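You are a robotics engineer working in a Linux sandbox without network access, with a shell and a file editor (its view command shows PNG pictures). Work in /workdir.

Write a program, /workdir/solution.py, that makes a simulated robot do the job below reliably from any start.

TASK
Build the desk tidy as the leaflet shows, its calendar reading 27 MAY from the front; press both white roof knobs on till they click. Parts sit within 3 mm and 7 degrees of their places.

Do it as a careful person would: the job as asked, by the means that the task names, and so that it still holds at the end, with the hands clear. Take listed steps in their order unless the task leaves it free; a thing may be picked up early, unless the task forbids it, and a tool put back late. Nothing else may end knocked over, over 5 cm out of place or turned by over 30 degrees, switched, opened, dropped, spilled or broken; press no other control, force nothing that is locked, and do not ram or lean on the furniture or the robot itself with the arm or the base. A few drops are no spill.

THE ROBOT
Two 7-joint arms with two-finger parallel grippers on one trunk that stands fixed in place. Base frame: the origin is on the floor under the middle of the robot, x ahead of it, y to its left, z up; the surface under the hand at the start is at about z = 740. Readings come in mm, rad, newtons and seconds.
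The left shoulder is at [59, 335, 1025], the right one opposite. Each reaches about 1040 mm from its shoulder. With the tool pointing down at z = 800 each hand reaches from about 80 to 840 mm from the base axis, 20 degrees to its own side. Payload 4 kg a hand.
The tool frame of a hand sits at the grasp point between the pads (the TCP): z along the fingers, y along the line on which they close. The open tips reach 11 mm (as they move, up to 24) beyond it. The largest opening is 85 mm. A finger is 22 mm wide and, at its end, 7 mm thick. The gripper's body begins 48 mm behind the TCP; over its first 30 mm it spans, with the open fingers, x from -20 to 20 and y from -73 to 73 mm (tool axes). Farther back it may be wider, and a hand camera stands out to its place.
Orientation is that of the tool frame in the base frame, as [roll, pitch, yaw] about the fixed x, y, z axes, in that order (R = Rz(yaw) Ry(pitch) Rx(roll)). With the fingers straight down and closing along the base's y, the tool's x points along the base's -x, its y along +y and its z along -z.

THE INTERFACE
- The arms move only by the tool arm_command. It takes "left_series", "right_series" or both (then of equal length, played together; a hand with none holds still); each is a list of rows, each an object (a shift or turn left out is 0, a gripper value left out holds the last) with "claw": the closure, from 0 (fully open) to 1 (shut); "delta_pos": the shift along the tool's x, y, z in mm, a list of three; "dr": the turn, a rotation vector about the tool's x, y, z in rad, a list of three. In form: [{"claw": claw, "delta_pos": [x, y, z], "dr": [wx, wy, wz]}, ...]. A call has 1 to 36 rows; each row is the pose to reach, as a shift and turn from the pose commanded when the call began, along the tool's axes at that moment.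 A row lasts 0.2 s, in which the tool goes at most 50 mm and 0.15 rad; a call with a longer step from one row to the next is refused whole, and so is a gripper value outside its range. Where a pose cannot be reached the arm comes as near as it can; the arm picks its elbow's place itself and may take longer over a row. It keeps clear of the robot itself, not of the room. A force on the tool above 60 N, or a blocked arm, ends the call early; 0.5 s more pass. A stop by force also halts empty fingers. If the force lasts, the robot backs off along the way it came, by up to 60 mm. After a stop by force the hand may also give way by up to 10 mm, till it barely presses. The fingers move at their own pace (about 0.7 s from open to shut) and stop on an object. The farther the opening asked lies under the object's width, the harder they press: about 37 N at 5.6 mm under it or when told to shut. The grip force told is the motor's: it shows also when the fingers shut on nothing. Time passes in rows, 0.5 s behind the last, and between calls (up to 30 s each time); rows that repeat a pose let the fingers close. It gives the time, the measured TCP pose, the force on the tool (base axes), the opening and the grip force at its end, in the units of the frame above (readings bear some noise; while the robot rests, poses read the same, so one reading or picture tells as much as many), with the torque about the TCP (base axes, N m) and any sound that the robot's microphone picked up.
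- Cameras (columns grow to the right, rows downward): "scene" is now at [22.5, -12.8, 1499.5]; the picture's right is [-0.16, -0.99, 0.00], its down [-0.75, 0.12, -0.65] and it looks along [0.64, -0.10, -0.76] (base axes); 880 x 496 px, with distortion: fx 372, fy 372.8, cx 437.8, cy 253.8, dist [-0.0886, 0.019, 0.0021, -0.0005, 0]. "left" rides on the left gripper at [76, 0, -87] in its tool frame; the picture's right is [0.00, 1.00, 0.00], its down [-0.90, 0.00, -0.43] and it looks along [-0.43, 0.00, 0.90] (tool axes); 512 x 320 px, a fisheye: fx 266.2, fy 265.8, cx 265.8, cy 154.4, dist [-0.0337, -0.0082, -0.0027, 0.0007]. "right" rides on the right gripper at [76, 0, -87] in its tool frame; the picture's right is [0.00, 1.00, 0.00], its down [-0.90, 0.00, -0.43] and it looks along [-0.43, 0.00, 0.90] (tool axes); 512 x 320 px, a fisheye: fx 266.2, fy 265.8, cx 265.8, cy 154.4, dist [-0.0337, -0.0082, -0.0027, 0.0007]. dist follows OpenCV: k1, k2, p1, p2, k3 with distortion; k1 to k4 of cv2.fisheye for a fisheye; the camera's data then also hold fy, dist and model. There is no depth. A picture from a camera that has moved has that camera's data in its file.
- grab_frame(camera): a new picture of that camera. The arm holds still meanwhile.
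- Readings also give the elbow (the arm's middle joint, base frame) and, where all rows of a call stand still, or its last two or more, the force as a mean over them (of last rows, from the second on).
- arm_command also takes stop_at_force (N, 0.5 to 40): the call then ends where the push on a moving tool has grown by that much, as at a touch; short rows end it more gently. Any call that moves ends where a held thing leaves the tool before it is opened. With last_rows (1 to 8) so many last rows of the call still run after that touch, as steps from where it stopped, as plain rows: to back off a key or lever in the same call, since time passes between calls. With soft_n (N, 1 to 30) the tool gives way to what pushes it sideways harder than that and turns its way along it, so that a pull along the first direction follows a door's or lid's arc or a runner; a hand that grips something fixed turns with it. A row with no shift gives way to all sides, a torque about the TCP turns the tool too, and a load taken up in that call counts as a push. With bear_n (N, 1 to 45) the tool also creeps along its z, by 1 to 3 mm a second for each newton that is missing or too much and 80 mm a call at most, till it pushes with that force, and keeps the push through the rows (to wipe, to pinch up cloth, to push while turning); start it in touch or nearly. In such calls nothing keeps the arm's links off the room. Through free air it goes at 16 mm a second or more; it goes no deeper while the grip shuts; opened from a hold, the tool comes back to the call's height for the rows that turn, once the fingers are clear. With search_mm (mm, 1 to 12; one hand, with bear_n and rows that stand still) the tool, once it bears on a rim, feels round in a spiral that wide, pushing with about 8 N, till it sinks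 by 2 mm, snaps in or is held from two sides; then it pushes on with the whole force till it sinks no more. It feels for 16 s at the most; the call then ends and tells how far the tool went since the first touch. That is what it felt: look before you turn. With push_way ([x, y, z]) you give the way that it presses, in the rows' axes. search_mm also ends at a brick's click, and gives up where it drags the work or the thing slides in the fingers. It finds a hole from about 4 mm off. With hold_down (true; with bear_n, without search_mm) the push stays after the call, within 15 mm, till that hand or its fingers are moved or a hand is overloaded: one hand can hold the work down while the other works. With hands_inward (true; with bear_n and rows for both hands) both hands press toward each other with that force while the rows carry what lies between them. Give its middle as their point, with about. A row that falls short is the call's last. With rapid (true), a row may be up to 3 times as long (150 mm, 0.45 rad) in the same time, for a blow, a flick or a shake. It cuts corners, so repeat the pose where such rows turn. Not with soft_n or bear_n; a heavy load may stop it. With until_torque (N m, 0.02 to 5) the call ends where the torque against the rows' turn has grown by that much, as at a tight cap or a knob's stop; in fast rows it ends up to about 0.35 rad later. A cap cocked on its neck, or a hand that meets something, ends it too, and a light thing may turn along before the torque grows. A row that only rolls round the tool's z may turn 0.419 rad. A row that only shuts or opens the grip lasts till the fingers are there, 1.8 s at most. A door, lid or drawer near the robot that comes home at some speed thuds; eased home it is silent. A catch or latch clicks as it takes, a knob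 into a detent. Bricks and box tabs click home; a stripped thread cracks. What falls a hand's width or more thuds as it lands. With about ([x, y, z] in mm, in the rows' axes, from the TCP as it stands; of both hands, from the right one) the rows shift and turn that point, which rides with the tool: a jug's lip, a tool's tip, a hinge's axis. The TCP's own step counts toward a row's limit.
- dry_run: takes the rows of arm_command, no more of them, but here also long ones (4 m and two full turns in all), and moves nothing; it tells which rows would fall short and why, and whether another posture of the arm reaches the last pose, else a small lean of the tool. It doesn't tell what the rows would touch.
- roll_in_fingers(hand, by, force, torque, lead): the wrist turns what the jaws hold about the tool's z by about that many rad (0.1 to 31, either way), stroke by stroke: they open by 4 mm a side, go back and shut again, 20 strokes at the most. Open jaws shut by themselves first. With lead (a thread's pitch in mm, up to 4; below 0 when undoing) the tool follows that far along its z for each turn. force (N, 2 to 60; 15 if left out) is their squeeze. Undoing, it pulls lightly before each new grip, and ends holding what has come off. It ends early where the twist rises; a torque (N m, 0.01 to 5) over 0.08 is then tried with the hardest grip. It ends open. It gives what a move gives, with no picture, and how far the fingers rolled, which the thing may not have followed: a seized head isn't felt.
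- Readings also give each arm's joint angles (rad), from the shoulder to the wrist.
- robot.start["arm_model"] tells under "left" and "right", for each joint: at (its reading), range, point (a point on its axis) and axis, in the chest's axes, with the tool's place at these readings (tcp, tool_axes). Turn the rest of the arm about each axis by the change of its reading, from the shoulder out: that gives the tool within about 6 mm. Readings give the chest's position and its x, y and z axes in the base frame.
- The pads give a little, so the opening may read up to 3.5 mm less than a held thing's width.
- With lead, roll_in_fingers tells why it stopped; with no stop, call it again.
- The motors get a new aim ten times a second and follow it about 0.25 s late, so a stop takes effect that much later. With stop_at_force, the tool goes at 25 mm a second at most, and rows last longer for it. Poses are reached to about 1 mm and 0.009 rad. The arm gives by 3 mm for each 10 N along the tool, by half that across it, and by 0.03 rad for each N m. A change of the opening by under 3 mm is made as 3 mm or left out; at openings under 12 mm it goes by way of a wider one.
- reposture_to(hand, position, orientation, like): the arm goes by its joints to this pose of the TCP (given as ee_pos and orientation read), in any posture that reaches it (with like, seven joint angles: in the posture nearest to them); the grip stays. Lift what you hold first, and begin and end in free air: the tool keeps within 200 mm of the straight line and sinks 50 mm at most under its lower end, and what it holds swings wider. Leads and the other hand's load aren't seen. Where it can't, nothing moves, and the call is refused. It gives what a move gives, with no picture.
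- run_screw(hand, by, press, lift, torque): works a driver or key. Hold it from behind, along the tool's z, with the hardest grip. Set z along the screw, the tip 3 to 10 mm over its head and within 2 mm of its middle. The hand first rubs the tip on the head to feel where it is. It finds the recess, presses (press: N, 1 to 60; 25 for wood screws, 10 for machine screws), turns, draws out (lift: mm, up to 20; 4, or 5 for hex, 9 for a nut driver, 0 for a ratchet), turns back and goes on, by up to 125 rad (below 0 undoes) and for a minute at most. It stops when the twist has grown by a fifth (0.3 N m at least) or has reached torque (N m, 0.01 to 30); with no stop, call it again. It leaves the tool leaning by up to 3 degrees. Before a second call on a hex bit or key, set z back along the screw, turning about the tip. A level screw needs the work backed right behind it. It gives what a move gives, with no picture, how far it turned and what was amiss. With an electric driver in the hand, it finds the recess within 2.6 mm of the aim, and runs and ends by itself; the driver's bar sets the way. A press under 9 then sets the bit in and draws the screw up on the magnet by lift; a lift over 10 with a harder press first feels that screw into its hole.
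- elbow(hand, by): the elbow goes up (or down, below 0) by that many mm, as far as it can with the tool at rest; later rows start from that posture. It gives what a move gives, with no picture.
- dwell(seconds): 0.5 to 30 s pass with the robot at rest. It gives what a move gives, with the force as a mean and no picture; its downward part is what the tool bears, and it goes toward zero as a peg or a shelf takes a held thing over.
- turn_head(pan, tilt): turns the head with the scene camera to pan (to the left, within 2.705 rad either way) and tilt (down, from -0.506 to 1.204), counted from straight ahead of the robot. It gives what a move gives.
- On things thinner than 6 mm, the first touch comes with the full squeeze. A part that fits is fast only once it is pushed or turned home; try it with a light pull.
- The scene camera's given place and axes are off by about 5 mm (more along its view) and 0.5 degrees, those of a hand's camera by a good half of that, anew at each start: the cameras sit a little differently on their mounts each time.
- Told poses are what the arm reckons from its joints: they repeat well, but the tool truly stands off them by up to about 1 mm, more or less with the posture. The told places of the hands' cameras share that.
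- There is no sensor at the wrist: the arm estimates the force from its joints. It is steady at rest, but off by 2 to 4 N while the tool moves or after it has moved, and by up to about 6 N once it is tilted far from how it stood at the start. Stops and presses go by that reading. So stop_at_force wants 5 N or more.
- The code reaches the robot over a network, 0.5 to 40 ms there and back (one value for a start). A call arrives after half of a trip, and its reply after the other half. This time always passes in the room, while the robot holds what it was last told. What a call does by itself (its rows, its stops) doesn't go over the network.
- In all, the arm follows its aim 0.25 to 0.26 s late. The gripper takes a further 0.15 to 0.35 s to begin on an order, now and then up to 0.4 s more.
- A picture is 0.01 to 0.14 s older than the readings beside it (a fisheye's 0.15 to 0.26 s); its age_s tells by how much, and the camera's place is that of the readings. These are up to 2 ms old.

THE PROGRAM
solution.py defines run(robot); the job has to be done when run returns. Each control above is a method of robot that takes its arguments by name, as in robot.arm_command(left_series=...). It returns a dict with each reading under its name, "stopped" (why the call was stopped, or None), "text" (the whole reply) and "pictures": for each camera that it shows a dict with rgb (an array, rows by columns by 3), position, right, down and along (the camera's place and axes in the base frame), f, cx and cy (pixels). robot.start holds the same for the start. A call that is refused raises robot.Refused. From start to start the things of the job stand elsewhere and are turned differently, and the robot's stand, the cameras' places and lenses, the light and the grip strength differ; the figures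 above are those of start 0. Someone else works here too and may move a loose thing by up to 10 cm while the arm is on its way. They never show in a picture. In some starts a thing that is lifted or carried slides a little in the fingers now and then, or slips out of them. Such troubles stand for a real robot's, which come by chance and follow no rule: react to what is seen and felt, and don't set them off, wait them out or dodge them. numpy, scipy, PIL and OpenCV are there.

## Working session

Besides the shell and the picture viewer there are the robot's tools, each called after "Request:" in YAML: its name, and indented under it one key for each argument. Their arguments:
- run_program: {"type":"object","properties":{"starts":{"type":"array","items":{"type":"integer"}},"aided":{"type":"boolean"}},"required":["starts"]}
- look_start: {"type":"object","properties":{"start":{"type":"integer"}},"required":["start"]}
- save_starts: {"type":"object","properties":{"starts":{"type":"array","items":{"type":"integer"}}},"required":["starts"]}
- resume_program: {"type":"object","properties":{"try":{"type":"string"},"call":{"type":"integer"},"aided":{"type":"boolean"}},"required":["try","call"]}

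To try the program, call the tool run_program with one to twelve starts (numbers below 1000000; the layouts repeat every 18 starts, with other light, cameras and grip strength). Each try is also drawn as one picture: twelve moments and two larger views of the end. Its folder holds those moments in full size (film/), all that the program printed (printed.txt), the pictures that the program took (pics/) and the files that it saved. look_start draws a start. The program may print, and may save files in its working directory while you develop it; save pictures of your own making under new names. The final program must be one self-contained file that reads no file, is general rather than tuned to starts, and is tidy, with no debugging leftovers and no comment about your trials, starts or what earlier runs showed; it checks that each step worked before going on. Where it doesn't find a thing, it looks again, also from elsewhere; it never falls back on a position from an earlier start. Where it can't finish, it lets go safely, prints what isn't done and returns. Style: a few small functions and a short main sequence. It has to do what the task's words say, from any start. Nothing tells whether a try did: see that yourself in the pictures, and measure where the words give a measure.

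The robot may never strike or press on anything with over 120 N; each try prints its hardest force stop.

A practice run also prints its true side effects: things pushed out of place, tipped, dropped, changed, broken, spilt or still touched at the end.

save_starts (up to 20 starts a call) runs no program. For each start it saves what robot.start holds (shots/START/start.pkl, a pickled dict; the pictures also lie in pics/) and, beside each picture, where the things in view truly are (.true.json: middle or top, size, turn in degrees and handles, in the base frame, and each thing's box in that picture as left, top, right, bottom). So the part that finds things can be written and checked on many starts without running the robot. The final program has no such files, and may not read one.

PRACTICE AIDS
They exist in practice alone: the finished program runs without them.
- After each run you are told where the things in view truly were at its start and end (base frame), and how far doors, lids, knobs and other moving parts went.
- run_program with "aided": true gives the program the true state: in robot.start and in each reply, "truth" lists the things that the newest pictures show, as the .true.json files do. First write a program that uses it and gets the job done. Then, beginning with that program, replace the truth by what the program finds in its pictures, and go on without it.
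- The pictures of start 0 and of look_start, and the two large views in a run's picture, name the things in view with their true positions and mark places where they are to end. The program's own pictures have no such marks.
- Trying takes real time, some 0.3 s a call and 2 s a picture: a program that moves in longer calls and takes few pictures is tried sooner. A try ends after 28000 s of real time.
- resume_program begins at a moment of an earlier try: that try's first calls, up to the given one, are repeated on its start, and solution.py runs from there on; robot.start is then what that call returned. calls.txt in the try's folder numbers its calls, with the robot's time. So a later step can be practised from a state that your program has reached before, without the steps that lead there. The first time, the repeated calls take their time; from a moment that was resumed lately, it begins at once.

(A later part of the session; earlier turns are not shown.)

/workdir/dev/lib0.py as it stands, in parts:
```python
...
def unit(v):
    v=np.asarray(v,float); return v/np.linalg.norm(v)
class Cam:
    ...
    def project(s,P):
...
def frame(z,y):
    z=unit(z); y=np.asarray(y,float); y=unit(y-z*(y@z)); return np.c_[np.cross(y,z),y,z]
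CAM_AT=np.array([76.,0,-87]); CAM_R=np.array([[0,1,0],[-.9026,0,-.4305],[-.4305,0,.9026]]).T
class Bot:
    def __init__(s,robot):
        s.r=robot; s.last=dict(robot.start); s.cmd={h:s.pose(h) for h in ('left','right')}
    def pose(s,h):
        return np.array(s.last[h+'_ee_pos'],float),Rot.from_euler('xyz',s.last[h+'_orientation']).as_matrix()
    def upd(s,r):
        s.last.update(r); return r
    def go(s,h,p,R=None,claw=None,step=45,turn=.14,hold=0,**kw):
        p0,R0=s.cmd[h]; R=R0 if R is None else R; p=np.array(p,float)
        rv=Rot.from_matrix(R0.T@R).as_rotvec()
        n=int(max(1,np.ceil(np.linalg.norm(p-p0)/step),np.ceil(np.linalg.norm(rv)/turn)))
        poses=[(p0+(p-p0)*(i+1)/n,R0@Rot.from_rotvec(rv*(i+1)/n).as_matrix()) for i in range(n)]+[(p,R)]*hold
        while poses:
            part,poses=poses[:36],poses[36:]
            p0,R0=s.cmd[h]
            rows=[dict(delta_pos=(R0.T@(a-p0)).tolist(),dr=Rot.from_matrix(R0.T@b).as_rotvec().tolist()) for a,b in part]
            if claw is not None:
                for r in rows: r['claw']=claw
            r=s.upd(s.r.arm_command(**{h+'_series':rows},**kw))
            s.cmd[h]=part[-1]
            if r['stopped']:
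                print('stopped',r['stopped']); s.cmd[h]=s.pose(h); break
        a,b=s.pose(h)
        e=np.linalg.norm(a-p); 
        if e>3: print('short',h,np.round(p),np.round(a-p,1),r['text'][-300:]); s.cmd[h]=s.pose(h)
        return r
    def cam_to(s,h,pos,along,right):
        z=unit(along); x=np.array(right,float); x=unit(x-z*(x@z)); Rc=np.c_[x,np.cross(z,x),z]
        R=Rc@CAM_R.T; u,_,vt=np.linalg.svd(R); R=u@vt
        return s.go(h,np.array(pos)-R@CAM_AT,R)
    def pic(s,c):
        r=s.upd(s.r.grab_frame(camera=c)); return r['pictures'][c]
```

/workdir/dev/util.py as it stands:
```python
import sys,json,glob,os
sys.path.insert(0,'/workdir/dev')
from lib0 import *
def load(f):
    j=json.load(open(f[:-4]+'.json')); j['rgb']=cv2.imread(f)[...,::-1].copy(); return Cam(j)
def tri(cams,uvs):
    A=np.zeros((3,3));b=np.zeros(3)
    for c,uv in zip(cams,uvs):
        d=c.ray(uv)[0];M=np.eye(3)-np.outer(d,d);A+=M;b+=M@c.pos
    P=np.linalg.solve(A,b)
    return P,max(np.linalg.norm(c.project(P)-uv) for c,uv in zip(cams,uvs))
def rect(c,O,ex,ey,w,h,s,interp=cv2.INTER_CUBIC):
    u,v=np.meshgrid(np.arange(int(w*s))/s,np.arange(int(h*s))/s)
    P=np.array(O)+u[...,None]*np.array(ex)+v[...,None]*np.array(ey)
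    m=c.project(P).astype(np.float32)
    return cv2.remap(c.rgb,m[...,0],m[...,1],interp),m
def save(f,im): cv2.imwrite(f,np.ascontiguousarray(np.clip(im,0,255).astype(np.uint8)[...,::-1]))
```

Request:
run_program:
  starts: [1]

```text
start 1: the program ran to its end; ended at 55 s after 76 calls; force stops 0; side effects: none; picture: runs/004_start1/film.png
truly, at the start (base frame, mm): desk tidy base middle [472.0, -4.0, 746.0], turned 5.0 degrees; tidy back wall middle [668.0, -60.0, 783.0], turned -87.0 degrees; tall inner wall middle [601.0, 281.0, 798.0], turned -91.0 degrees; tall inner wall middle [599.0, 155.0, 798.0], turned -91.0 degrees; end wall middle [603.0, 372.0, 783.0], turned -91.0 degrees; end wall middle [601.0, 240.0, 783.0], turned -91.0 degrees; front panel middle [511.0, 343.0, 779.0], turned 89.0 degrees; front panel middle [509.0, 243.0, 779.0], turned -91.0 degrees; pen divider middle [600.0, 196.0, 779.0], turned -91.0 degrees; pen divider middle [602.0, 328.0, 779.0], turned -91.0 degrees; little drawer middle [752.0, -423.0, 756.0], turned -97.0 degrees; calendar shelf middle [323.0, -364.0, 757.0], turned -10.0 degrees; green month bar middle [544.0, -146.0, 746.0], turned 51.0 degrees; blue month bar middle [439.0, -180.0, 746.0], turned -75.0 degrees; white month bar middle [859.0, -222.0, 746.0], turned 101.0 degrees; pink date cube middle [655.0, -575.0, 758.0], turned -48.0 degrees
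truly, at the end (base frame, mm): desk tidy base middle [472.0, -4.0, 746.0], turned 5.0 degrees; tidy back wall middle [668.0, -60.0, 783.0], turned -87.0 degrees; tall inner wall middle [601.0, 281.0, 798.0], turned -91.0 degrees; tall inner wall middle [599.0, 155.0, 798.0], turned -91.0 degrees; end wall middle [603.0, 372.0, 783.0], turned -91.0 degrees; end wall middle [601.0, 240.0, 783.0], turned -91.0 degrees; front panel middle [511.0, 343.0, 779.0], turned 89.0 degrees; front panel middle [509.0, 243.0, 779.0], turned -91.0 degrees; pen divider middle [600.0, 196.0, 779.0], turned -91.0 degrees; pen divider middle [602.0, 328.0, 779.0], turned -91.0 degrees; little drawer middle [752.0, -423.0, 756.0], turned -97.0 degrees; calendar shelf middle [323.0, -364.0, 757.0], turned -10.0 degrees; green month bar middle [544.0, -146.0, 746.0], turned 51.0 degrees; blue month bar middle [439.0, -180.0, 746.0], turned -75.0 degrees; white month bar middle [859.0, -222.0, 746.0], turned 101.0 degrees; pink date cube middle [655.0, -575.0, 758.0], turned -48.0 degrees
short right [861. -22. 979.] [ -3.9 -10.3  -3.3] r as the arm can: row 1 (row 1: joint 4 at its end (1 is at the shoulder); short by 11.0 mm and 0.0 rad)
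right joints allow a turn about the tool's z of: [5.76, -0.349]
chest position: [0.1, -0.0, 1024.8]
chest axes: [[1.0, 0.0, 0.0], [0.0, 1.0, 0.0], [0.0, 0.0, 1.0]]
head pan, tilt: [-0.103, 0.935]
short right [856.  28. 974.] [ -1.  -51.1   0.8] as the arm can: row 1 (row 1: joint 4 at its end (1 is at the shoulder); short by 21.0 mm and 0.017 rad)
right joints allow a turn about the tool's z of: [5.76, -0.349]
chest position: [0.1, -0.0, 1024.8]
chest axes: [[1.0, 0.0, 0.0], [0.0, 1.0, 0.0], [0.0, 0.0, 1.0]]
head pan, tilt: [-0.103, 0.935]
short right [859.  46. 979.] [ -3.6 -64.7  -4.6] as the arm can: row 1 (row 1: joint 4 at its end (1 is at the shoulder); short by 31.0 mm and 0.017 rad)
right joints allow a turn about the tool's z of: [5.76, -0.349]
chest position: [0.1, -0.0, 1024.8]
chest axes: [[1.0, 0.0, 0.0], [0.0, 1.0, 0.0], [0.0, 0.0, 1.0]]
head pan, tilt: [-0.103, 0.935]
```

```bash
cd /workdir/dev; python - <<'EOF'
from util import *
fs=sorted(glob.glob('../runs/004_start1/pics/*t.png'))[2:]
cs=[load(f) for f in fs]
O=np.array([751,68,740.]); ey=unit([-12,423,0]); ex=np.cross(ey,[0,0,1]); up=ex*.487+np.array([0,0,.873])
s=5.5
def cell(y,v,w=74,h=92):
    t=O+up*v+ey*y
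    sc=[np.linalg.norm(c.project(t)-[265,140])+np.linalg.norm(c.pos-t) for c in cs]
    ims=[]
    for i in np.argsort(sc)[:2]:
        im,_=rect(cs[i],t+ey*w/2+up*h/2,-ey,-up,w,h,s); im=im.astype(np.float32)
        ims.append(im)
    g=[cv2.cvtColor(i,cv2.COLOR_RGB2GRAY) for i in ims]
    g=[i/(cv2.GaussianBlur(i,(0,0),25)+5) for i in g]
    try:
        sh,_=cv2.phaseCorrelate(g[0],g[1]); M=np.array([[1,0,sh[0]],[0,1,sh[1]],[0,0,1]],np.float32)
        mask=np.zeros(g[0].shape,np.uint8); mask[90:-30,30:-30]=255
        _,M=cv2.findTransformECC(g[0],g[1],M,cv2.MOTION_HOMOGRAPHY,(3,60,1e-5),mask,5)
        b=cv2.warpPerspective(ims[1],M,ims[0].shape[1::-1],flags=cv2.WARP_INVERSE_MAP|cv2.INTER_CUBIC,borderMode=cv2.BORDER_REPLICATE)
        im=(ims[0]+b)/2
    except Exception as e: im=ims[0]
    im=im+1.0*(im-cv2.GaussianBlur(im,(0,0),3))
    L=cv2.GaussianBlur(cv2.dilate(cv2.GaussianBlur(im.max(2),(0,0),3),np.ones((71,71))),(0,0),30)
    return im/L[...,None]*250
ys=[170,102,34,-34,-102,-170]
for k,v in enumerate((218,132,48)):
    C=[cell(y,v) for y in ys]
    save(f'/tmp/l{k}.png',np.vstack([np.hstack(C[:3]),np.hstack(C[3:])]))
EOF
```

```text
(no output)
```

View /tmp/l0.png

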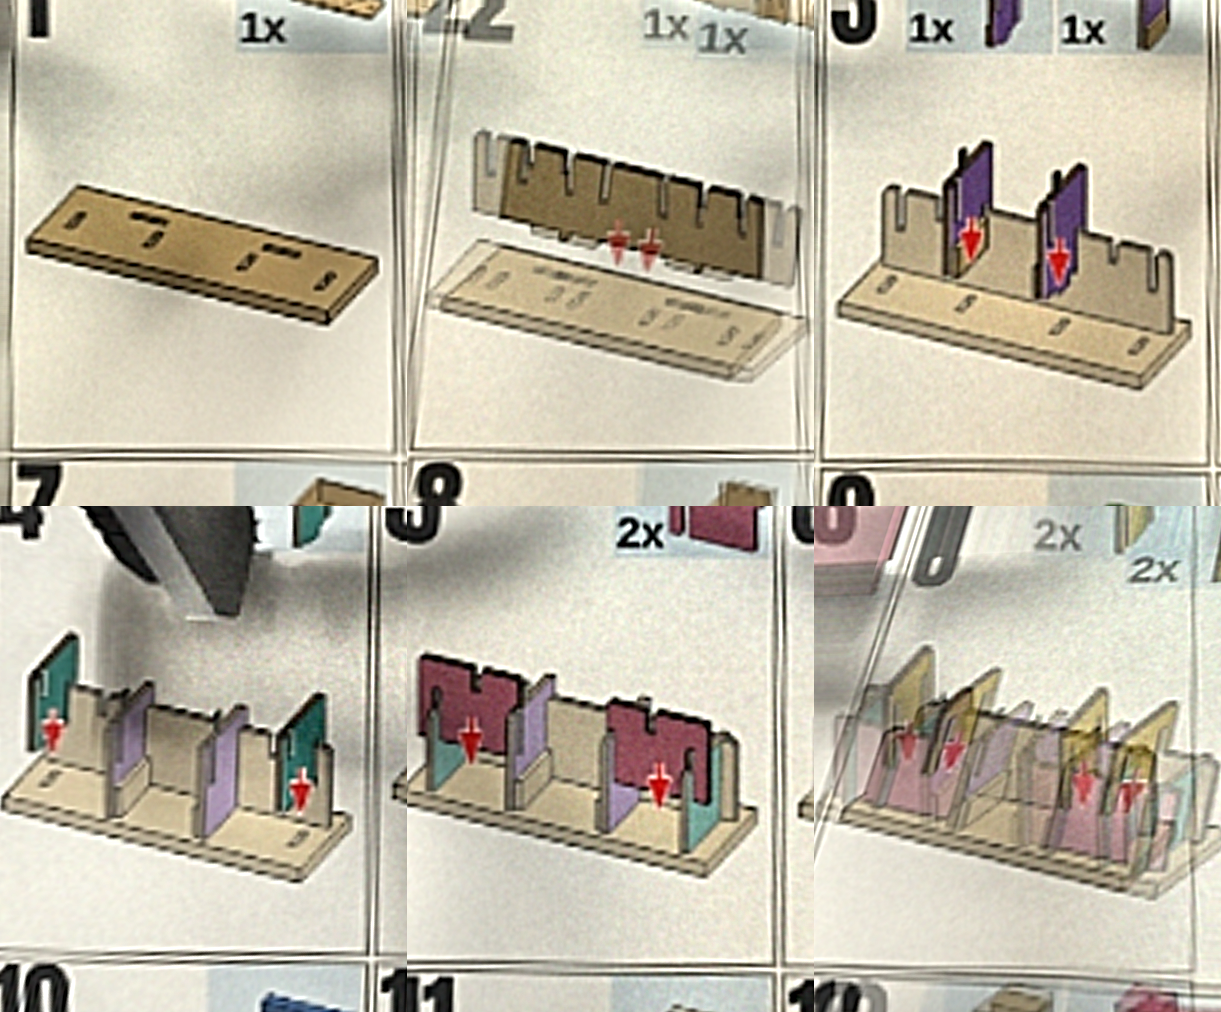

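View /tmp/l1.png

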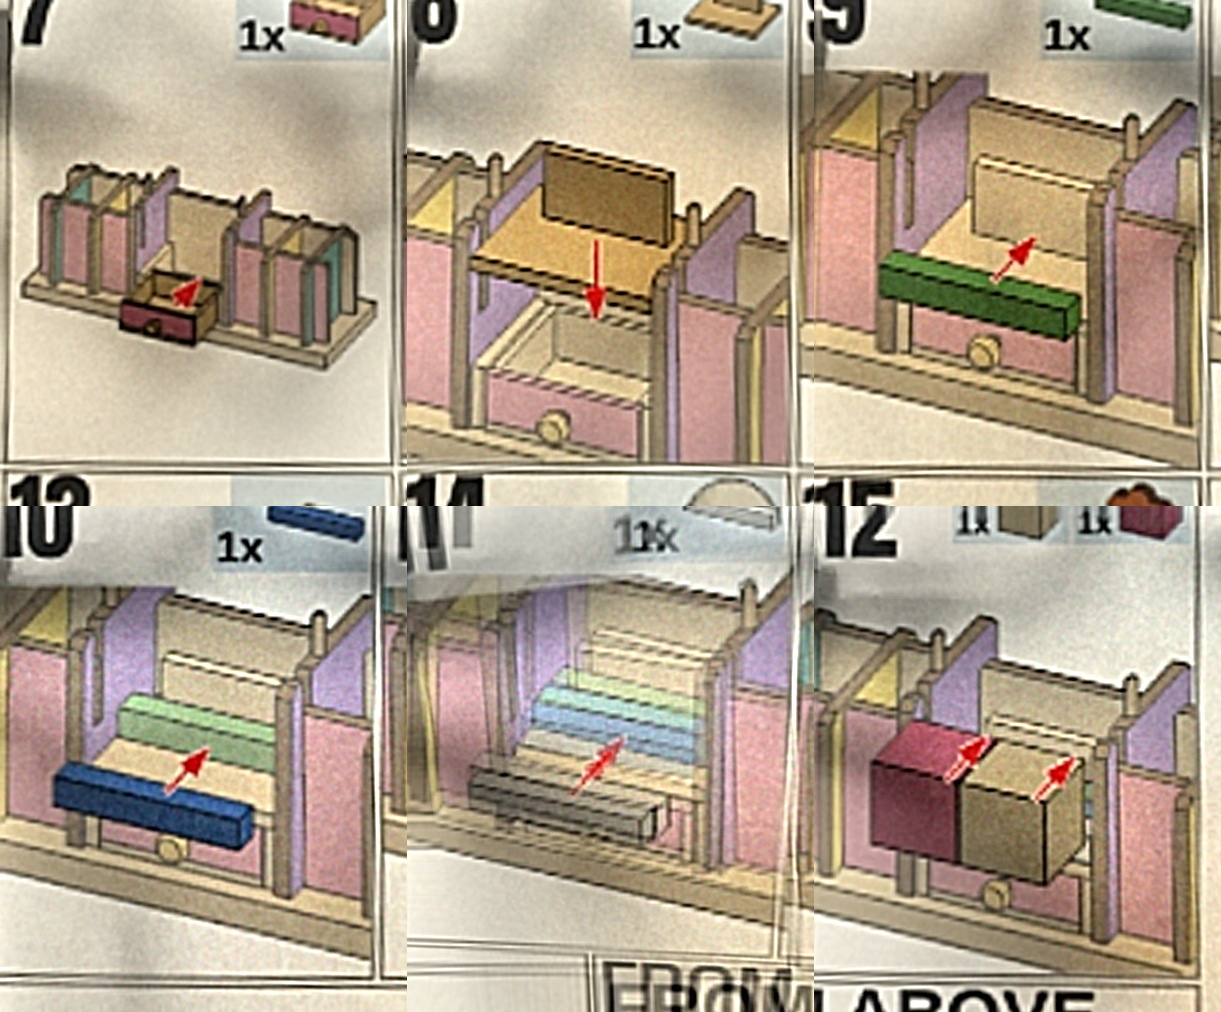

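View /tmp/l2.png

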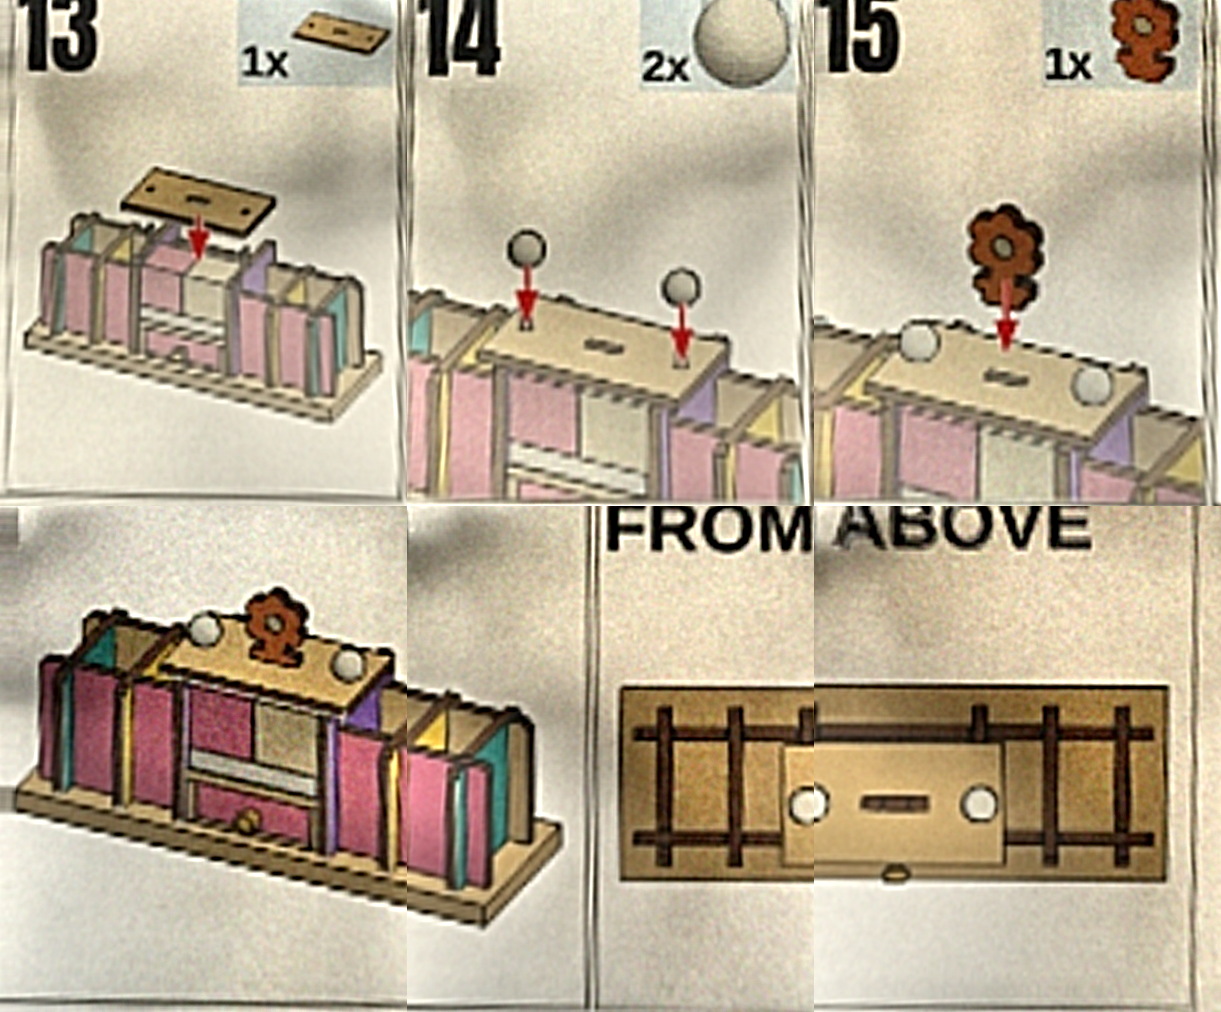

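```bash
cd /workdir && sed -i "s/,r\['text'\]\[-300:\])/)/" dev/lib0.py && cat dev/lib0.py > solution.py && cat >> solution.py <<'EOF'
def run(robot):
    b=Bot(robot)
    def view(h,t,d,tilt=0,az=0):
        a=np.radians(az); f=np.array([np.cos(a),np.sin(a),0]); l=np.array([-np.sin(a),np.cos(a),0]); tl=np.radians(tilt)
        al=f*np.sin(tl)+np.array([0,0,-np.cos(tl)])
        b.cam_to(h,np.array(t)-al*d,al,l); b.pic(h)
    b.go('left',[400,450,1100])
    h='right'
    view(h,[624,13,753],220,0,9)
    view(h,[614,73,753],145,0,9)
    view(h,[634,-47,753],145,0,9)
    view(h,[624,13,753],200,35,9)
    view(h,[458,14,760],150,0,5)
    view(h,[458,14,760],160,45,5)
    view(h,[458,14,760],160,45,80)
    view(h,[571,-247,760],150,0,0)
    view(h,[571,-247,760],150,40,60)
    view(h,[600,-400,780],150,0,0)
    view(h,[600,-400,780],160,45,0)
    view(h,[689,-387,755],150,0,0)
    view(h,[689,-387,755],150,45,20)
    view(h,[777,-490,776],160,20,0)
    view(h,[777,-490,776],170,45,0)
    view(h,[785,-230,755],150,10,0)
    view(h,[785,-230,755],160,40,0)
    view(h,[861,-344,770],160,30,0)
    view(h,[790,-350,750],150,45,0)
    view(h,[505,-390,750],140,0,0)
    view(h,[505,-390,750],150,50,0)
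    b.go(h,[500,-300,1000])
    b.go('right',[400,-400,1100])
    h='left'
    view(h,[786,60,800],230,55,12)
    view(h,[786,60,820],200,10,12)
    view(h,[740,350,850],200,0,6)
    view(h,[650,370,800],190,55,6)
    view(h,[665,240,780],150,55,6)
    view(h,[665,240,780],150,10,6)
    view(h,[759,246,820],190,50,60)
    view(h,[734,462,820],190,50,-50)
EOF
```

```text
(no output)
```

Request:
run_program:
  starts: [4]

```text
start 4: the program ran to its end; ended at 62 s after 61 calls; force stops 0; side effects: none; picture: runs/005_start4/film.png
truly, at the start (base frame, mm): desk tidy base middle [624.0, 13.0, 746.0], turned -81.0 degrees; tidy back wall middle [786.0, 60.0, 783.0], turned -78.0 degrees; tall inner wall middle [744.0, 372.0, 798.0], turned -84.0 degrees; tall inner wall middle [759.0, 246.0, 798.0], turned -84.0 degrees; end wall middle [734.0, 462.0, 783.0], turned -84.0 degrees; end wall middle [749.0, 331.0, 783.0], turned -84.0 degrees; front panel middle [646.0, 421.0, 779.0], turned 96.0 degrees; front panel middle [658.0, 322.0, 779.0], turned -84.0 degrees; pen divider middle [754.0, 287.0, 779.0], turned -84.0 degrees; pen divider middle [739.0, 418.0, 779.0], turned -84.0 degrees; little drawer middle [458.0, 14.0, 752.0], turned -85.0 degrees; calendar shelf middle [861.0, -344.0, 761.0], turned 125.0 degrees; green month bar middle [720.0, -215.0, 752.0], turned -112.0 degrees; blue month bar middle [571.0, -247.0, 752.0], turned -152.0 degrees; white month bar middle [689.0, -387.0, 752.0], turned 116.0 degrees; pink date cube middle [777.0, -490.0, 758.0], turned -145.0 degrees
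truly, at the end (base frame, mm): desk tidy base middle [624.0, 13.0, 746.0], turned -81.0 degrees; tidy back wall middle [786.0, 60.0, 783.0], turned -78.0 degrees; tall inner wall middle [744.0, 372.0, 798.0], turned -84.0 degrees; tall inner wall middle [759.0, 246.0, 798.0], turned -84.0 degrees; end wall middle [734.0, 462.0, 783.0], turned -84.0 degrees; end wall middle [749.0, 331.0, 783.0], turned -84.0 degrees; front panel middle [646.0, 421.0, 779.0], turned 96.0 degrees; front panel middle [658.0, 322.0, 779.0], turned -84.0 degrees; pen divider middle [754.0, 287.0, 779.0], turned -84.0 degrees; pen divider middle [739.0, 418.0, 779.0], turned -84.0 degrees; little drawer middle [458.0, 14.0, 752.0], turned -85.0 degrees; calendar shelf middle [861.0, -344.0, 761.0], turned 125.0 degrees; green month bar middle [720.0, -215.0, 752.0], turned -112.0 degrees; blue month bar middle [571.0, -247.0, 752.0], turned -152.0 degrees; white month bar middle [689.0, -387.0, 752.0], turned 116.0 degrees; pink date cube middle [777.0, -490.0, 758.0], turned -145.0 degrees
short right [655.  18. 862.] [-44.5 -69.3  48.5]
short right [645.  78. 787.] [ -34.5 -127.9  121.9]
short right [665. -42. 787.] [-53.7  -8.1 118.5]
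stopped stopped in row 9 (right hand): the arm was blocked (upper arm on something outside); the commanded pose is now the measured one
short right [ 570. -248.  810.] [ 6.1  2.2 -1. ]
stopped stopped in row 4 (right hand): the arm was blocked (upper arm on something outside); the commanded pose is now the measured one
short right [ 588. -400.  836.] [ 27.    0.7 -14.1]
short right [ 720. -387.  794.] [-42.4  -6.7  11.1]
stopped stopped in row 5 (right hand): the arm was blocked (upper arm on something outside); the commanded pose is now the measured one
short right [ 790. -490.  832.] [-53.9  47.2 -14.9]
stopped stopped in row 3 (right hand): the arm was blocked (upper arm on something outside); the commanded pose is now the measured one
short right [ 757. -490.  840.] [-10.4  32.  -13.6]
short right [ 809. -230.  799.] [ -38.8 -141.2   16.2]
short right [ 864. -344.  828.] [-32.3  41.3  -6. ]
stopped stopped in row 5 (right hand): the arm was blocked (forearm on something outside); the commanded pose is now the measured one
short right [ 536. -390.  779.] [118.6  36.6   7.2]
stopped stopped in row 2 (right hand): the arm was blocked (forearm on something outside); the commanded pose is now the measured one
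short right [ 495. -390.  799.] [153.2  43.4 -14.3]
stopped stopped in row 2 (right hand): the arm was blocked; the commanded pose is now the measured one
short right [ 500. -300. 1000.] [ 134.3  -34.6 -207.8]
stopped stopped in row 2 (right hand): the arm was blocked (forearm on something outside); the commanded pose is now the measured one
short right [ 400. -400. 1100.] [ 226.1   83.4 -306.3]
short left [801.  63. 913.] [-48.7 -13.   -9.6]
short left [771. 353. 939.] [ -18.9 -281.3  -34.1]
short left [708. 493. 894.] [  5.4 -61.4  -0.5]
```

View /workdir/runs/005_start4/film.png

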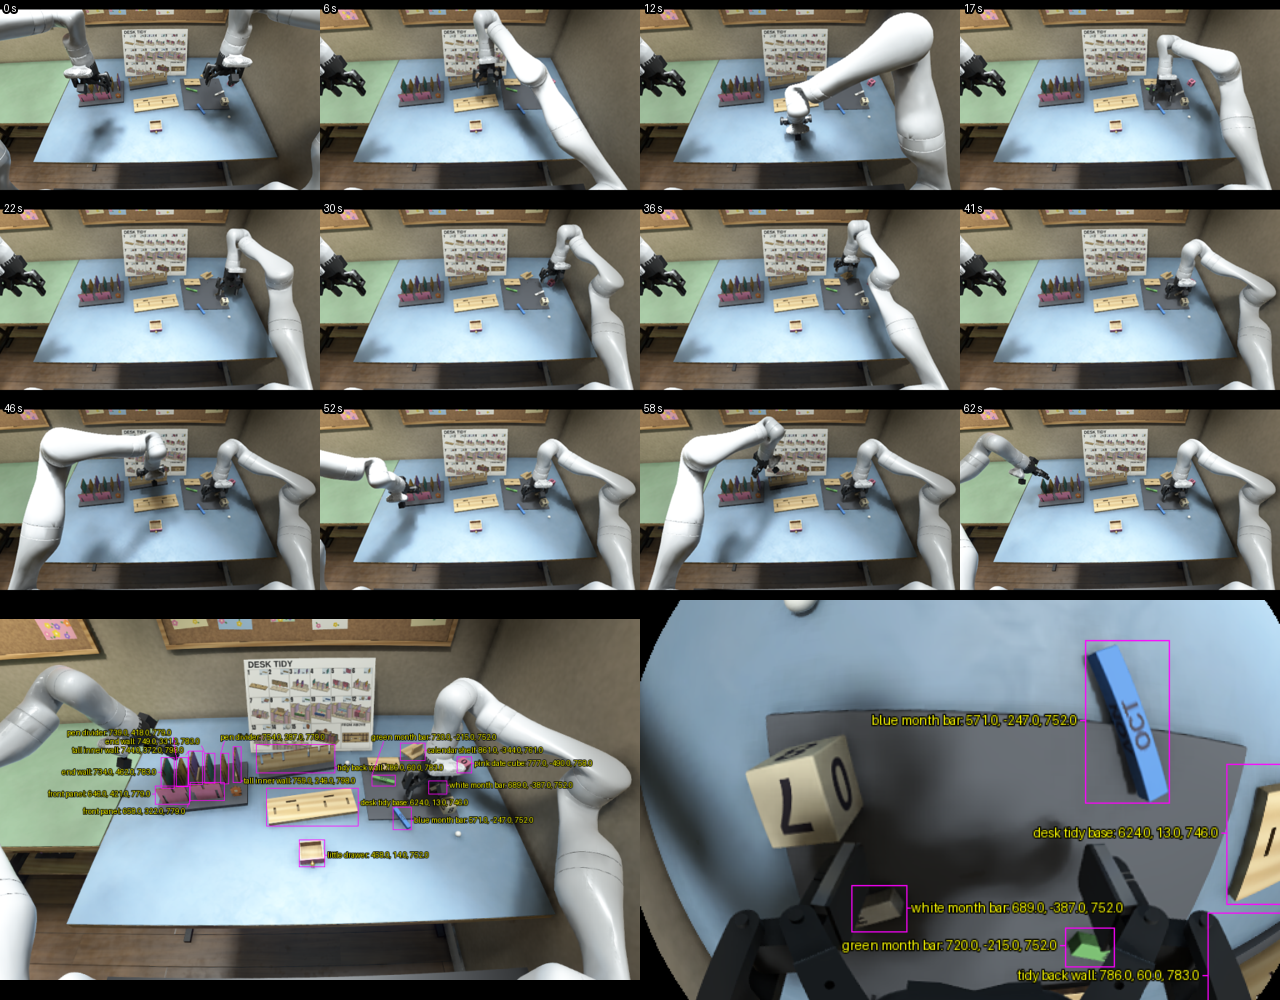

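```bash
cd /workdir; ls runs/005_start4/film; python - <<'EOF'
import cv2,glob,numpy as np
fs=sorted(glob.glob('runs/005_start4/pics/*t.png'))[2:]
print(len(fs))
ims=[cv2.imread(f)[::-1,::-1] for f in fs]
cv2.imwrite('/tmp/a.png',np.vstack([np.hstack([ims[i] for i in r]) for r in ((0,4,5),(6,11,12),(21,22,23),(24,25,26))]))
EOF
```

```text
00_0s.png
01_6s.png
02_12s.png
03_17s.png
04_22s.png
05_30s.png
06_36s.png
07_41s.png
08_46s.png
09_52s.png
10_58s.png
11_62s.png
29
```

View /tmp/a.png

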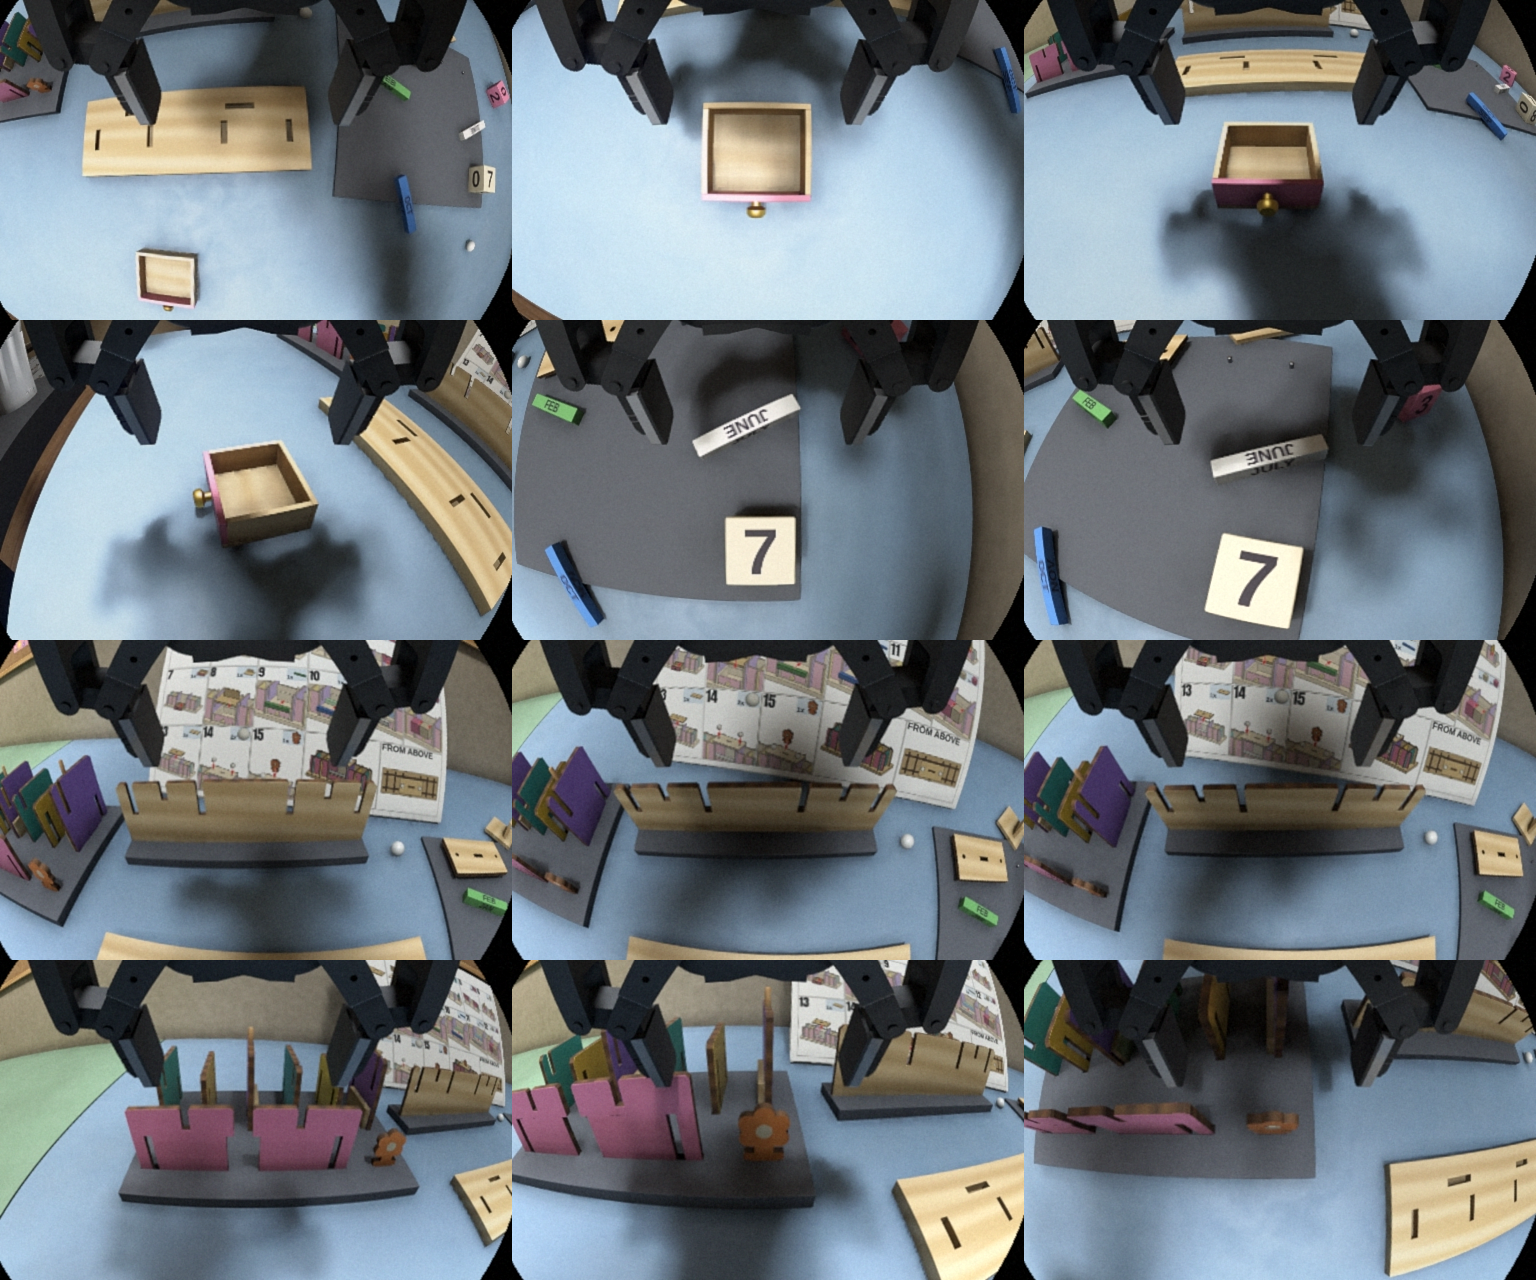

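```bash
cd /workdir/dev; python - <<'EOF'
from util import *
np.set_printoptions(precision=1,suppress=True,linewidth=200)
s=pickle.load(open('../shots/0/start.pkl','rb'))
for h in ('left','right'):
    m=s['arm_model'][h]; P=np.array(m['point']);A=np.array(m['axis']);q=m['at'];t=np.array(m['tcp']);T=np.array(m['tool_axes']).T
    for i in range(6,-1,-1):
        R=Rot.from_rotvec(-q[i]*unit(A[i])).as_matrix()
        P[i+1:]=(P[i+1:]-P[i])@R.T+P[i];A[i+1:]=A[i+1:]@R.T;t=R@(t-P[i])+P[i];T=R@T
    print(h,P.tolist() and P.ravel(),A.ravel(),t,T.ravel())
S={'L':np.array([60,330]),'R':np.array([60,-330])}
for k in range(18):
    th={}
    for t in json.load(open(f'../shots/{k}/pics/000_scene.true.json'))['things']: th.setdefault(t['name'],[]).append(t)
    def d(n,i=0):
        if n not in th: return '?'
        t=th[n][i];c=np.array(t['centre'][:2]);return f"{c[0]:.0f},{c[1]:.0f},{t['yaw']:.0f}"+(f"t{t['tilt']}" if t['tilt'] else '')+f"[{np.linalg.norm(c-S['L']):.0f}/{np.linalg.norm(c-S['R']):.0f}]"
    w=th['tidy back wall'][0];a=np.radians(w['yaw']);n=np.array([-np.sin(a),np.cos(a)])
    print(k,'base',d('desk tidy base'),'back',d('tidy back wall'),'plane',[round(abs((np.array(w['centre'][:2])-S[h])@n)) for h in 'LR'],'tall',d('tall inner wall',1))
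    print('    dr',d('little drawer'),'sh',d('calendar shelf'),'g',d('green month bar'),'b',d('blue month bar'),'w',d('white month bar'),'p',d('pink date cube'))
EOF
```

```text
left [  60.   330.  -128.4   60.   335.4    0.    60.   341.8  210.4   60.   335.4  420.7   59.9  329.   629.2   59.9  328.9  735.1   59.9  328.6  902.6] [ 0.  0. -1.  0.  1.  0. -0.  0.  1.  0.  1. -0. -0.  0.  1.  0.  1. -0.  0.  0.  1.] [  59.9  328.7 1044.6] [-1. -0.  0.  0. -1.  0.  0.  0.  1.]
right [  60.  -330.  -128.4   60.  -335.4    0.    60.1 -341.8  210.4   60.1 -335.4  420.7   60.  -329.   629.2   60.  -328.8  735.1   60.  -328.6  902.6] [ 0.  0.  1. -0.  1.  0. -0. -0. -1. -0.  1.  0. -0.  0. -1. -0.  1.  0.  0.  0. -1.] [  59.9 -328.6 1044.6] [-1.  0. -0. -0. -1. -0. -0. -0.  1.]
0 base 582,-36,154[638/599] back 788,-48,-88[820/781] plane [714, 737] tall 762,167,-78[721/860]
    dr 474,-411,178[849/422] sh 436,-309,172[741/377] g 495,-209,-139[693/452] b 776,-400,-6[1023/719] w 749,-456,-179[1045/700] p 616,-178,-104[753/576]
1 base 472,-4,5[530/525] back 668,-60,-87[722/665] plane [587, 621] tall 599,155,-91[567/725]
    dr 752,-423,-97t6[1023/698] sh 323,-364,-10[742/265] g 544,-146,51[679/518] b 439,-180,-75[635/408] w 859,-222,101[971/806] p 655,-575,-48[1083/643]
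2 base 695,-43,-89[736/697] back 790,13,-91[796/807] plane [735, 724] tall 677,157,-93[641/786]
    dr 514,-97,-12[623/510] sh 475,-279,91[737/418] g 817,-557,126[1166/790] b 458,51,-124[486/551] w 518,-518,-154[964/495] p 667,-332,-174[898/607]
3 base 602,74,-90[599/676] back 716,79,-95[702/773] plane [675, 618] tall 587,288,-81[529/812]
    dr 671,-153,175[779/636] sh 412,-374,108[787/355] g 557,-419,-64[899/505] b 429,63,-2[455/539] w 328,-174,72[571/310] p 622,-324,151[862/562]
4 base 624,13,-81[647/660] back 786,60,-78[775/824] plane [654, 791] tall 759,246,-84[704/906]
    dr 458,14,-85[508/526] sh 861,-344,125t5[1047/801] g 720,-215,-112[856/670] b 571,-247,-152t10[771/518] w 689,-387,116[954/632] p 777,-490,-145[1089/735]
5 base 540,-95,-130[641/534] back 740,-86,-88[797/722] plane [665, 688] tall 715,131,-81[685/801]
    dr 544,-582,-173[1032/546] sh 667,-615,6[1123/671] g 341,-507,-85[883/332] b 872,-293,180[1023/813] w 870,-524,-17[1177/833] p 409,-395,-95[805/355]
6 base 576,-10,-167[618/607] back 822,31,-84[819/843] plane [727, 796] tall 657,240,-120[604/825]
    dr 953,-305,175[1096/893] sh 831,-474,97[1114/784] g 487,-293,-14[755/429] b 742,7,-94[755/761] w 556,-471,170[942/516] p 664,-184,108[793/621]
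7 base 479,92,-177[482/595] back 687,47,-93[688/732] plane [641, 606] tall 649,293,-64[590/857]
    dr 567,-213,-82[743/520] sh 513,-37,-161[583/539] g 500,-470,113[913/462] b 531,-137,-1[663/509] w 725,-264,-4t5[892/668] p 416,-337,34t8[756/356]
8 base 472,38,-138[505/552] back 728,64,-88[719/776] plane [658, 681] tall 535,278,-107[478/772]
    dr 627,-247,-155[809/573] sh 498,-447,-11[892/453] g 745,-415,107[1012/690] b 446,-255,-55[701/393] w 496,-327,-156t6[789/436] p 564,-124,33[678/544]
9 base 551,13,-90[584/599] back 662,-5,-95[689/684] plane [629, 571] tall 669,221,-86[619/821]
    dr 373,-62,46[502/412] sh 845,-238,-82[969/790] g 404,-191,153[624/371] b 429,20,-7[482/509] w 553,-216,156[736/506] p 685,-477,-95[1021/642]
10 base 360,64,12[401/495] back 666,-59,-67[720/664] plane [406, 664] tall 484,191,-105[446/672]
    dr 683,-483,-25[1024/642] sh 491,-82,-6[596/497] g 368,-192,-117[606/338] b 554,-36,-91[615/575] w 587,-408,17[907/533] p 482,-271,35t13[734/426]
11 base 449,39,11[486/536] back 725,-15,-91[749/736] plane [671, 659] tall 558,185,-110[519/716]
    dr 887,-513,-25[1181/847] sh 664,-470,-8t6[1002/620] g 362,-221,81[628/321] b 576,-78,2[658/574] w 639,-265,-168[830/583] p 479,-432,133[870/431]
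12 base 572,-19,-30[620/599] back 809,41,-81[803/836] plane [695, 798] tall 686,181,-89[643/808]
    dr 751,-388,-20[996/693] sh 560,-210,-133[736/514] g 668,-377,-52[932/610] b 445,-353,-146[784/386] w 541,-392,-121[868/485] p 754,-573,32[1139/735]
13 base 629,85,93[620/704] back 763,77,-89[747/812] plane [698, 710] tall 668,279,-104[610/861]
    dr 717,-461,2[1028/670] sh 490,-256,-7[727/436] g 461,53,-68[487/555] b 395,-107,-179[551/402] w 822,-270,-124[970/764] p 511,-463,-171[912/470]
14 base 455,4,-87[512/517] back 690,98,-94[671/762] plane [645, 599] tall 543,208,-81[498/723]
    dr 564,67,158[568/642] sh 622,-414,-1[932/568] g 402,-448,92[850/362] b 663,-304,-12[875/604] w 413,-340,177[757/353] p 349,-145,75[556/343]
15 base 565,50,-180[577/632] back 758,-19,-82[780/764] plane [643, 734] tall 746,163,-98[706/845]
    dr 466,-162,-173[638/439] sh 657,-548,118[1062/636] g 706,-182,-7t90[824/663] b 630,-128,64[731/605] w 698,-383,-154[957/640] p 842,-371,78t10[1050/783]
16 base 452,224,59[406/679] back 792,80,-86[774/839] plane [713, 759] tall 766,293,-76[707/942]
    dr 678,-252,28[849/623] sh 478,-206,10[680/436] g 598,-103,167[691/584] b 592,78,96[589/670] w 893,-236,150[1007/838] p 816,-282,77[973/758]
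17 base 560,-65,167[637/566] back 783,0,-87[795/795] plane [705, 739] tall 620,187,-100[578/762]
    dr 824,-485,-95[1117/780] sh 746,-364,31[976/687] g 575,110,-18[560/677] b 433,-277,100[712/377] w 979,-279,-39[1102/920] p 621,-294,104[839/562]
```

```bash
cd /workdir/dev && python - <<'EOF'
s=open('lib0.py').read()
s=s[:s.index('class Bot:')]
s+='''
UP=np.array([0,0,1.])
def rot(v): return Rot.from_rotvec(v).as_matrix()
def Rz(a): return rot([0,0,a])
def Ry(a): return rot([0,a,0])
def tip(w): return 24.3-57.15*(1-np.cos(np.arcsin((w/2-5.5)/57.15)))
class Bot:
    def __init__(s,robot):
        s.r=robot; s.last=dict(robot.start); s.cmd={h:s.pose(h) for h in ('left','right')}
        s.S={'left':np.array([60,330,1025.]),'right':np.array([60,-330,1025.])}
    def pose(s,h):
        return np.array(s.last[h+'_ee_pos'],float),Rot.from_euler('xyz',s.last[h+'_orientation']).as_matrix()
    def upd(s,r):
        s.last.update(r); return r
    def forearm(s,h,p,z):
        d=p-309.5*z-s.S[h]; L=np.linalg.norm(d); Lc=min(L,734.9)
        a=np.arccos(d[2]/L)+np.arccos((Lc*Lc+314.3**2-420.8**2)/(2*Lc*314.3))
        return Rz(np.arctan2(d[1],d[0]))@Ry(a),L
    def wrist(s,h,p,R):
        F,L=s.forearm(h,p,R[:,2]); return Rot.from_matrix(F.T@R@Rz(np.pi)).as_euler('ZYZ'),L
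    def swivel(s,h):
        p,R=s.pose(h); d=unit(p-309.5*R[:,2]-s.S[h]); e=np.array(s.last[h+'_elbow'])-s.S[h]; e-=d*(e@d); u=unit(UP-d*d[2])
        return np.degrees(np.arctan2(e@np.cross(u,d),e@u))
    def go(s,h,p,R=None,claw=None,step=45,turn=.14,hold=0,**kw):
        p0,R0=s.cmd[h]; R=R0 if R is None else R; p=np.array(p,float)
        q=s.last[h+'_joint angles'][6]*(1 if h=='left' else -1)
        a0=s.wrist(h,p0,R0)[0][2]; a0+=2*np.pi*np.round((q-a0)/2/np.pi); w,L=s.wrist(h,p,R)
        if L>733: print('too far',h,p,L); return
        sw=np.cross(R0[:,2],R[:,2]); n=np.linalg.norm(sw); sw=sw/(n+1e-12)*np.arctan2(n,R0[:,2]@R[:,2])
        M=(rot(sw)@R0).T@R; tw=np.arctan2(M[1,0],M[0,0]); tw+=2*np.pi*np.round((w[2]-a0-tw)/2/np.pi)
        n=int(max(1,np.ceil(np.linalg.norm(p-p0)/step),np.ceil(np.hypot(np.linalg.norm(sw),tw)/turn)))
        poses=[(p0+(p-p0)*t,rot(sw*t)@R0@Rz(tw*t)) for t in np.arange(1,n+1)/n]+[(p,R)]*hold
        while poses:
            k=20 if abs(tw)>2.8 else 36
            part,poses=poses[:k],poses[k:]
            p0,R0=s.cmd[h]
            rows=[dict(delta_pos=(R0.T@(a-p0)).tolist(),dr=Rot.from_matrix(R0.T@b).as_rotvec().tolist()) for a,b in part]
            if claw is not None:
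                for r in rows: r['claw']=claw
            r=s.upd(s.r.arm_command(**{h+'_series':rows},**kw))
            s.cmd[h]=part[-1]
            if r['stopped']:
                print('stopped',r['stopped'][:80]); s.cmd[h]=s.pose(h); break
        a,b=s.pose(h)
        e=np.linalg.norm(a-p)
        s.log.write(f"{h} {np.round(p,1)} err {np.round(a-p,1)} {np.round(Rot.from_matrix(b@R.T).as_rotvec(),3)} sw {s.swivel(h):.0f} q {s.last[h+'_joint angles']} an {np.round(w,2)} F {s.last[h+'_contact_force']} w {s.last[h+'_grip_width']}\\n"); s.log.flush()
        if e>4: print('short',h,np.round(p),np.round(a-p,1)); s.cmd[h]=s.pose(h)
        return r
    log=open('log.txt','w')
    def grip(s,h,w): return s.go(h,s.cmd[h][0],claw=float(np.clip(1-w/85,0,1)))
    def cam_to(s,h,pos,along,right):
        z=unit(along); x=np.array(right,float); x=unit(x-z*(x@z)); Rc=np.c_[x,np.cross(z,x),z]
        R=Rc@CAM_R.T; u,_,vt=np.linalg.svd(R); R=u@vt
        return s.go(h,np.array(pos)-R@CAM_AT,R)
    def pic(s,c):
        r=s.upd(s.r.grab_frame(camera=c)); return r['pictures'][c]
'''
open('lib0.py','w').write(s)
EOF
cd .. && cat dev/lib0.py > solution.py && cat >> solution.py <<'EOF'
def run(robot):
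    b=Bot(robot)
    b.go('right',[400,-300,1050],frame(-UP,[0,-1,0]))
    b.go('left',[450,300,1050],frame(-UP,[0,-1,0]))
    truth=b.upd(robot.grab_frame(camera='scene'))['truth']
    print(type(truth),truth if len(str(truth))<300 else str(truth)[:300])
    th=truth['things'] if isinstance(truth,dict) else truth
    get=lambda n:sorted([t for t in th if t['name']==n],key=lambda t:-t['centre'][1])
    b.cam_to('right',[400,-70,960],[0,1,0],[1,0,0])
    first=True
    for n,i,top in (('tall inner wall',1,838),('end wall',0,822),('pen divider',1,814),('front panel',1,814),('tidy back wall',0,822)):
        t=get(n)[i]; a=np.radians(t['yaw']); c=np.array(t['centre'])
        y=np.array([np.cos(a),np.sin(a),0]) if t['size'][0]<20 else np.array([-np.sin(a),np.cos(a),0])
        if n=='tall inner wall': c=c+3*y
        R=frame(-UP,y); c[2]=top-18+24
        if n=='tall inner wall': c[0]+=14
        b.go('left',c+[0,0,130],R,claw=1-22/85); b.pic('left')
        b.go('left',c,step=25,stop_at_force=12); b.pic('left'); b.grip('left',0); b.pic('left')
        b.go('left',c+[0,0,30],step=10); b.go('left',c+[0,0,150]); b.pic('left')
        b.go('left',[400,100 if n!='tidy back wall' else 160,990],frame(-UP,[0,-1,0])); b.pic('right'); b.pic('left')
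        if n!='tidy back wall':
            b.go('left',[400,100,990],frame(-UP,[0,-1,0])@Rz(.8)); b.pic('right')
            b.go('left',[400,100,960],frame(-UP,[0,-1,0])@Rz(1.57)); b.pic('right')
        else:
            for x in (330,470): b.go('left',[x,100,990]); b.pic('right')
        b.go('left',c+[0,0,150],R); b.go('left',c+[0,0,20]); b.go('left',c+[0,0,1],step=5,stop_at_force=10); b.grip('left',22); b.go('left',c+[0,0,130])
    b.go('left',[400,110,930],frame(-UP,[1,0,0]))
    for w in (85,50,25): b.grip('left',w); b.pic('right')
EOF
```

```text
(no output)
```

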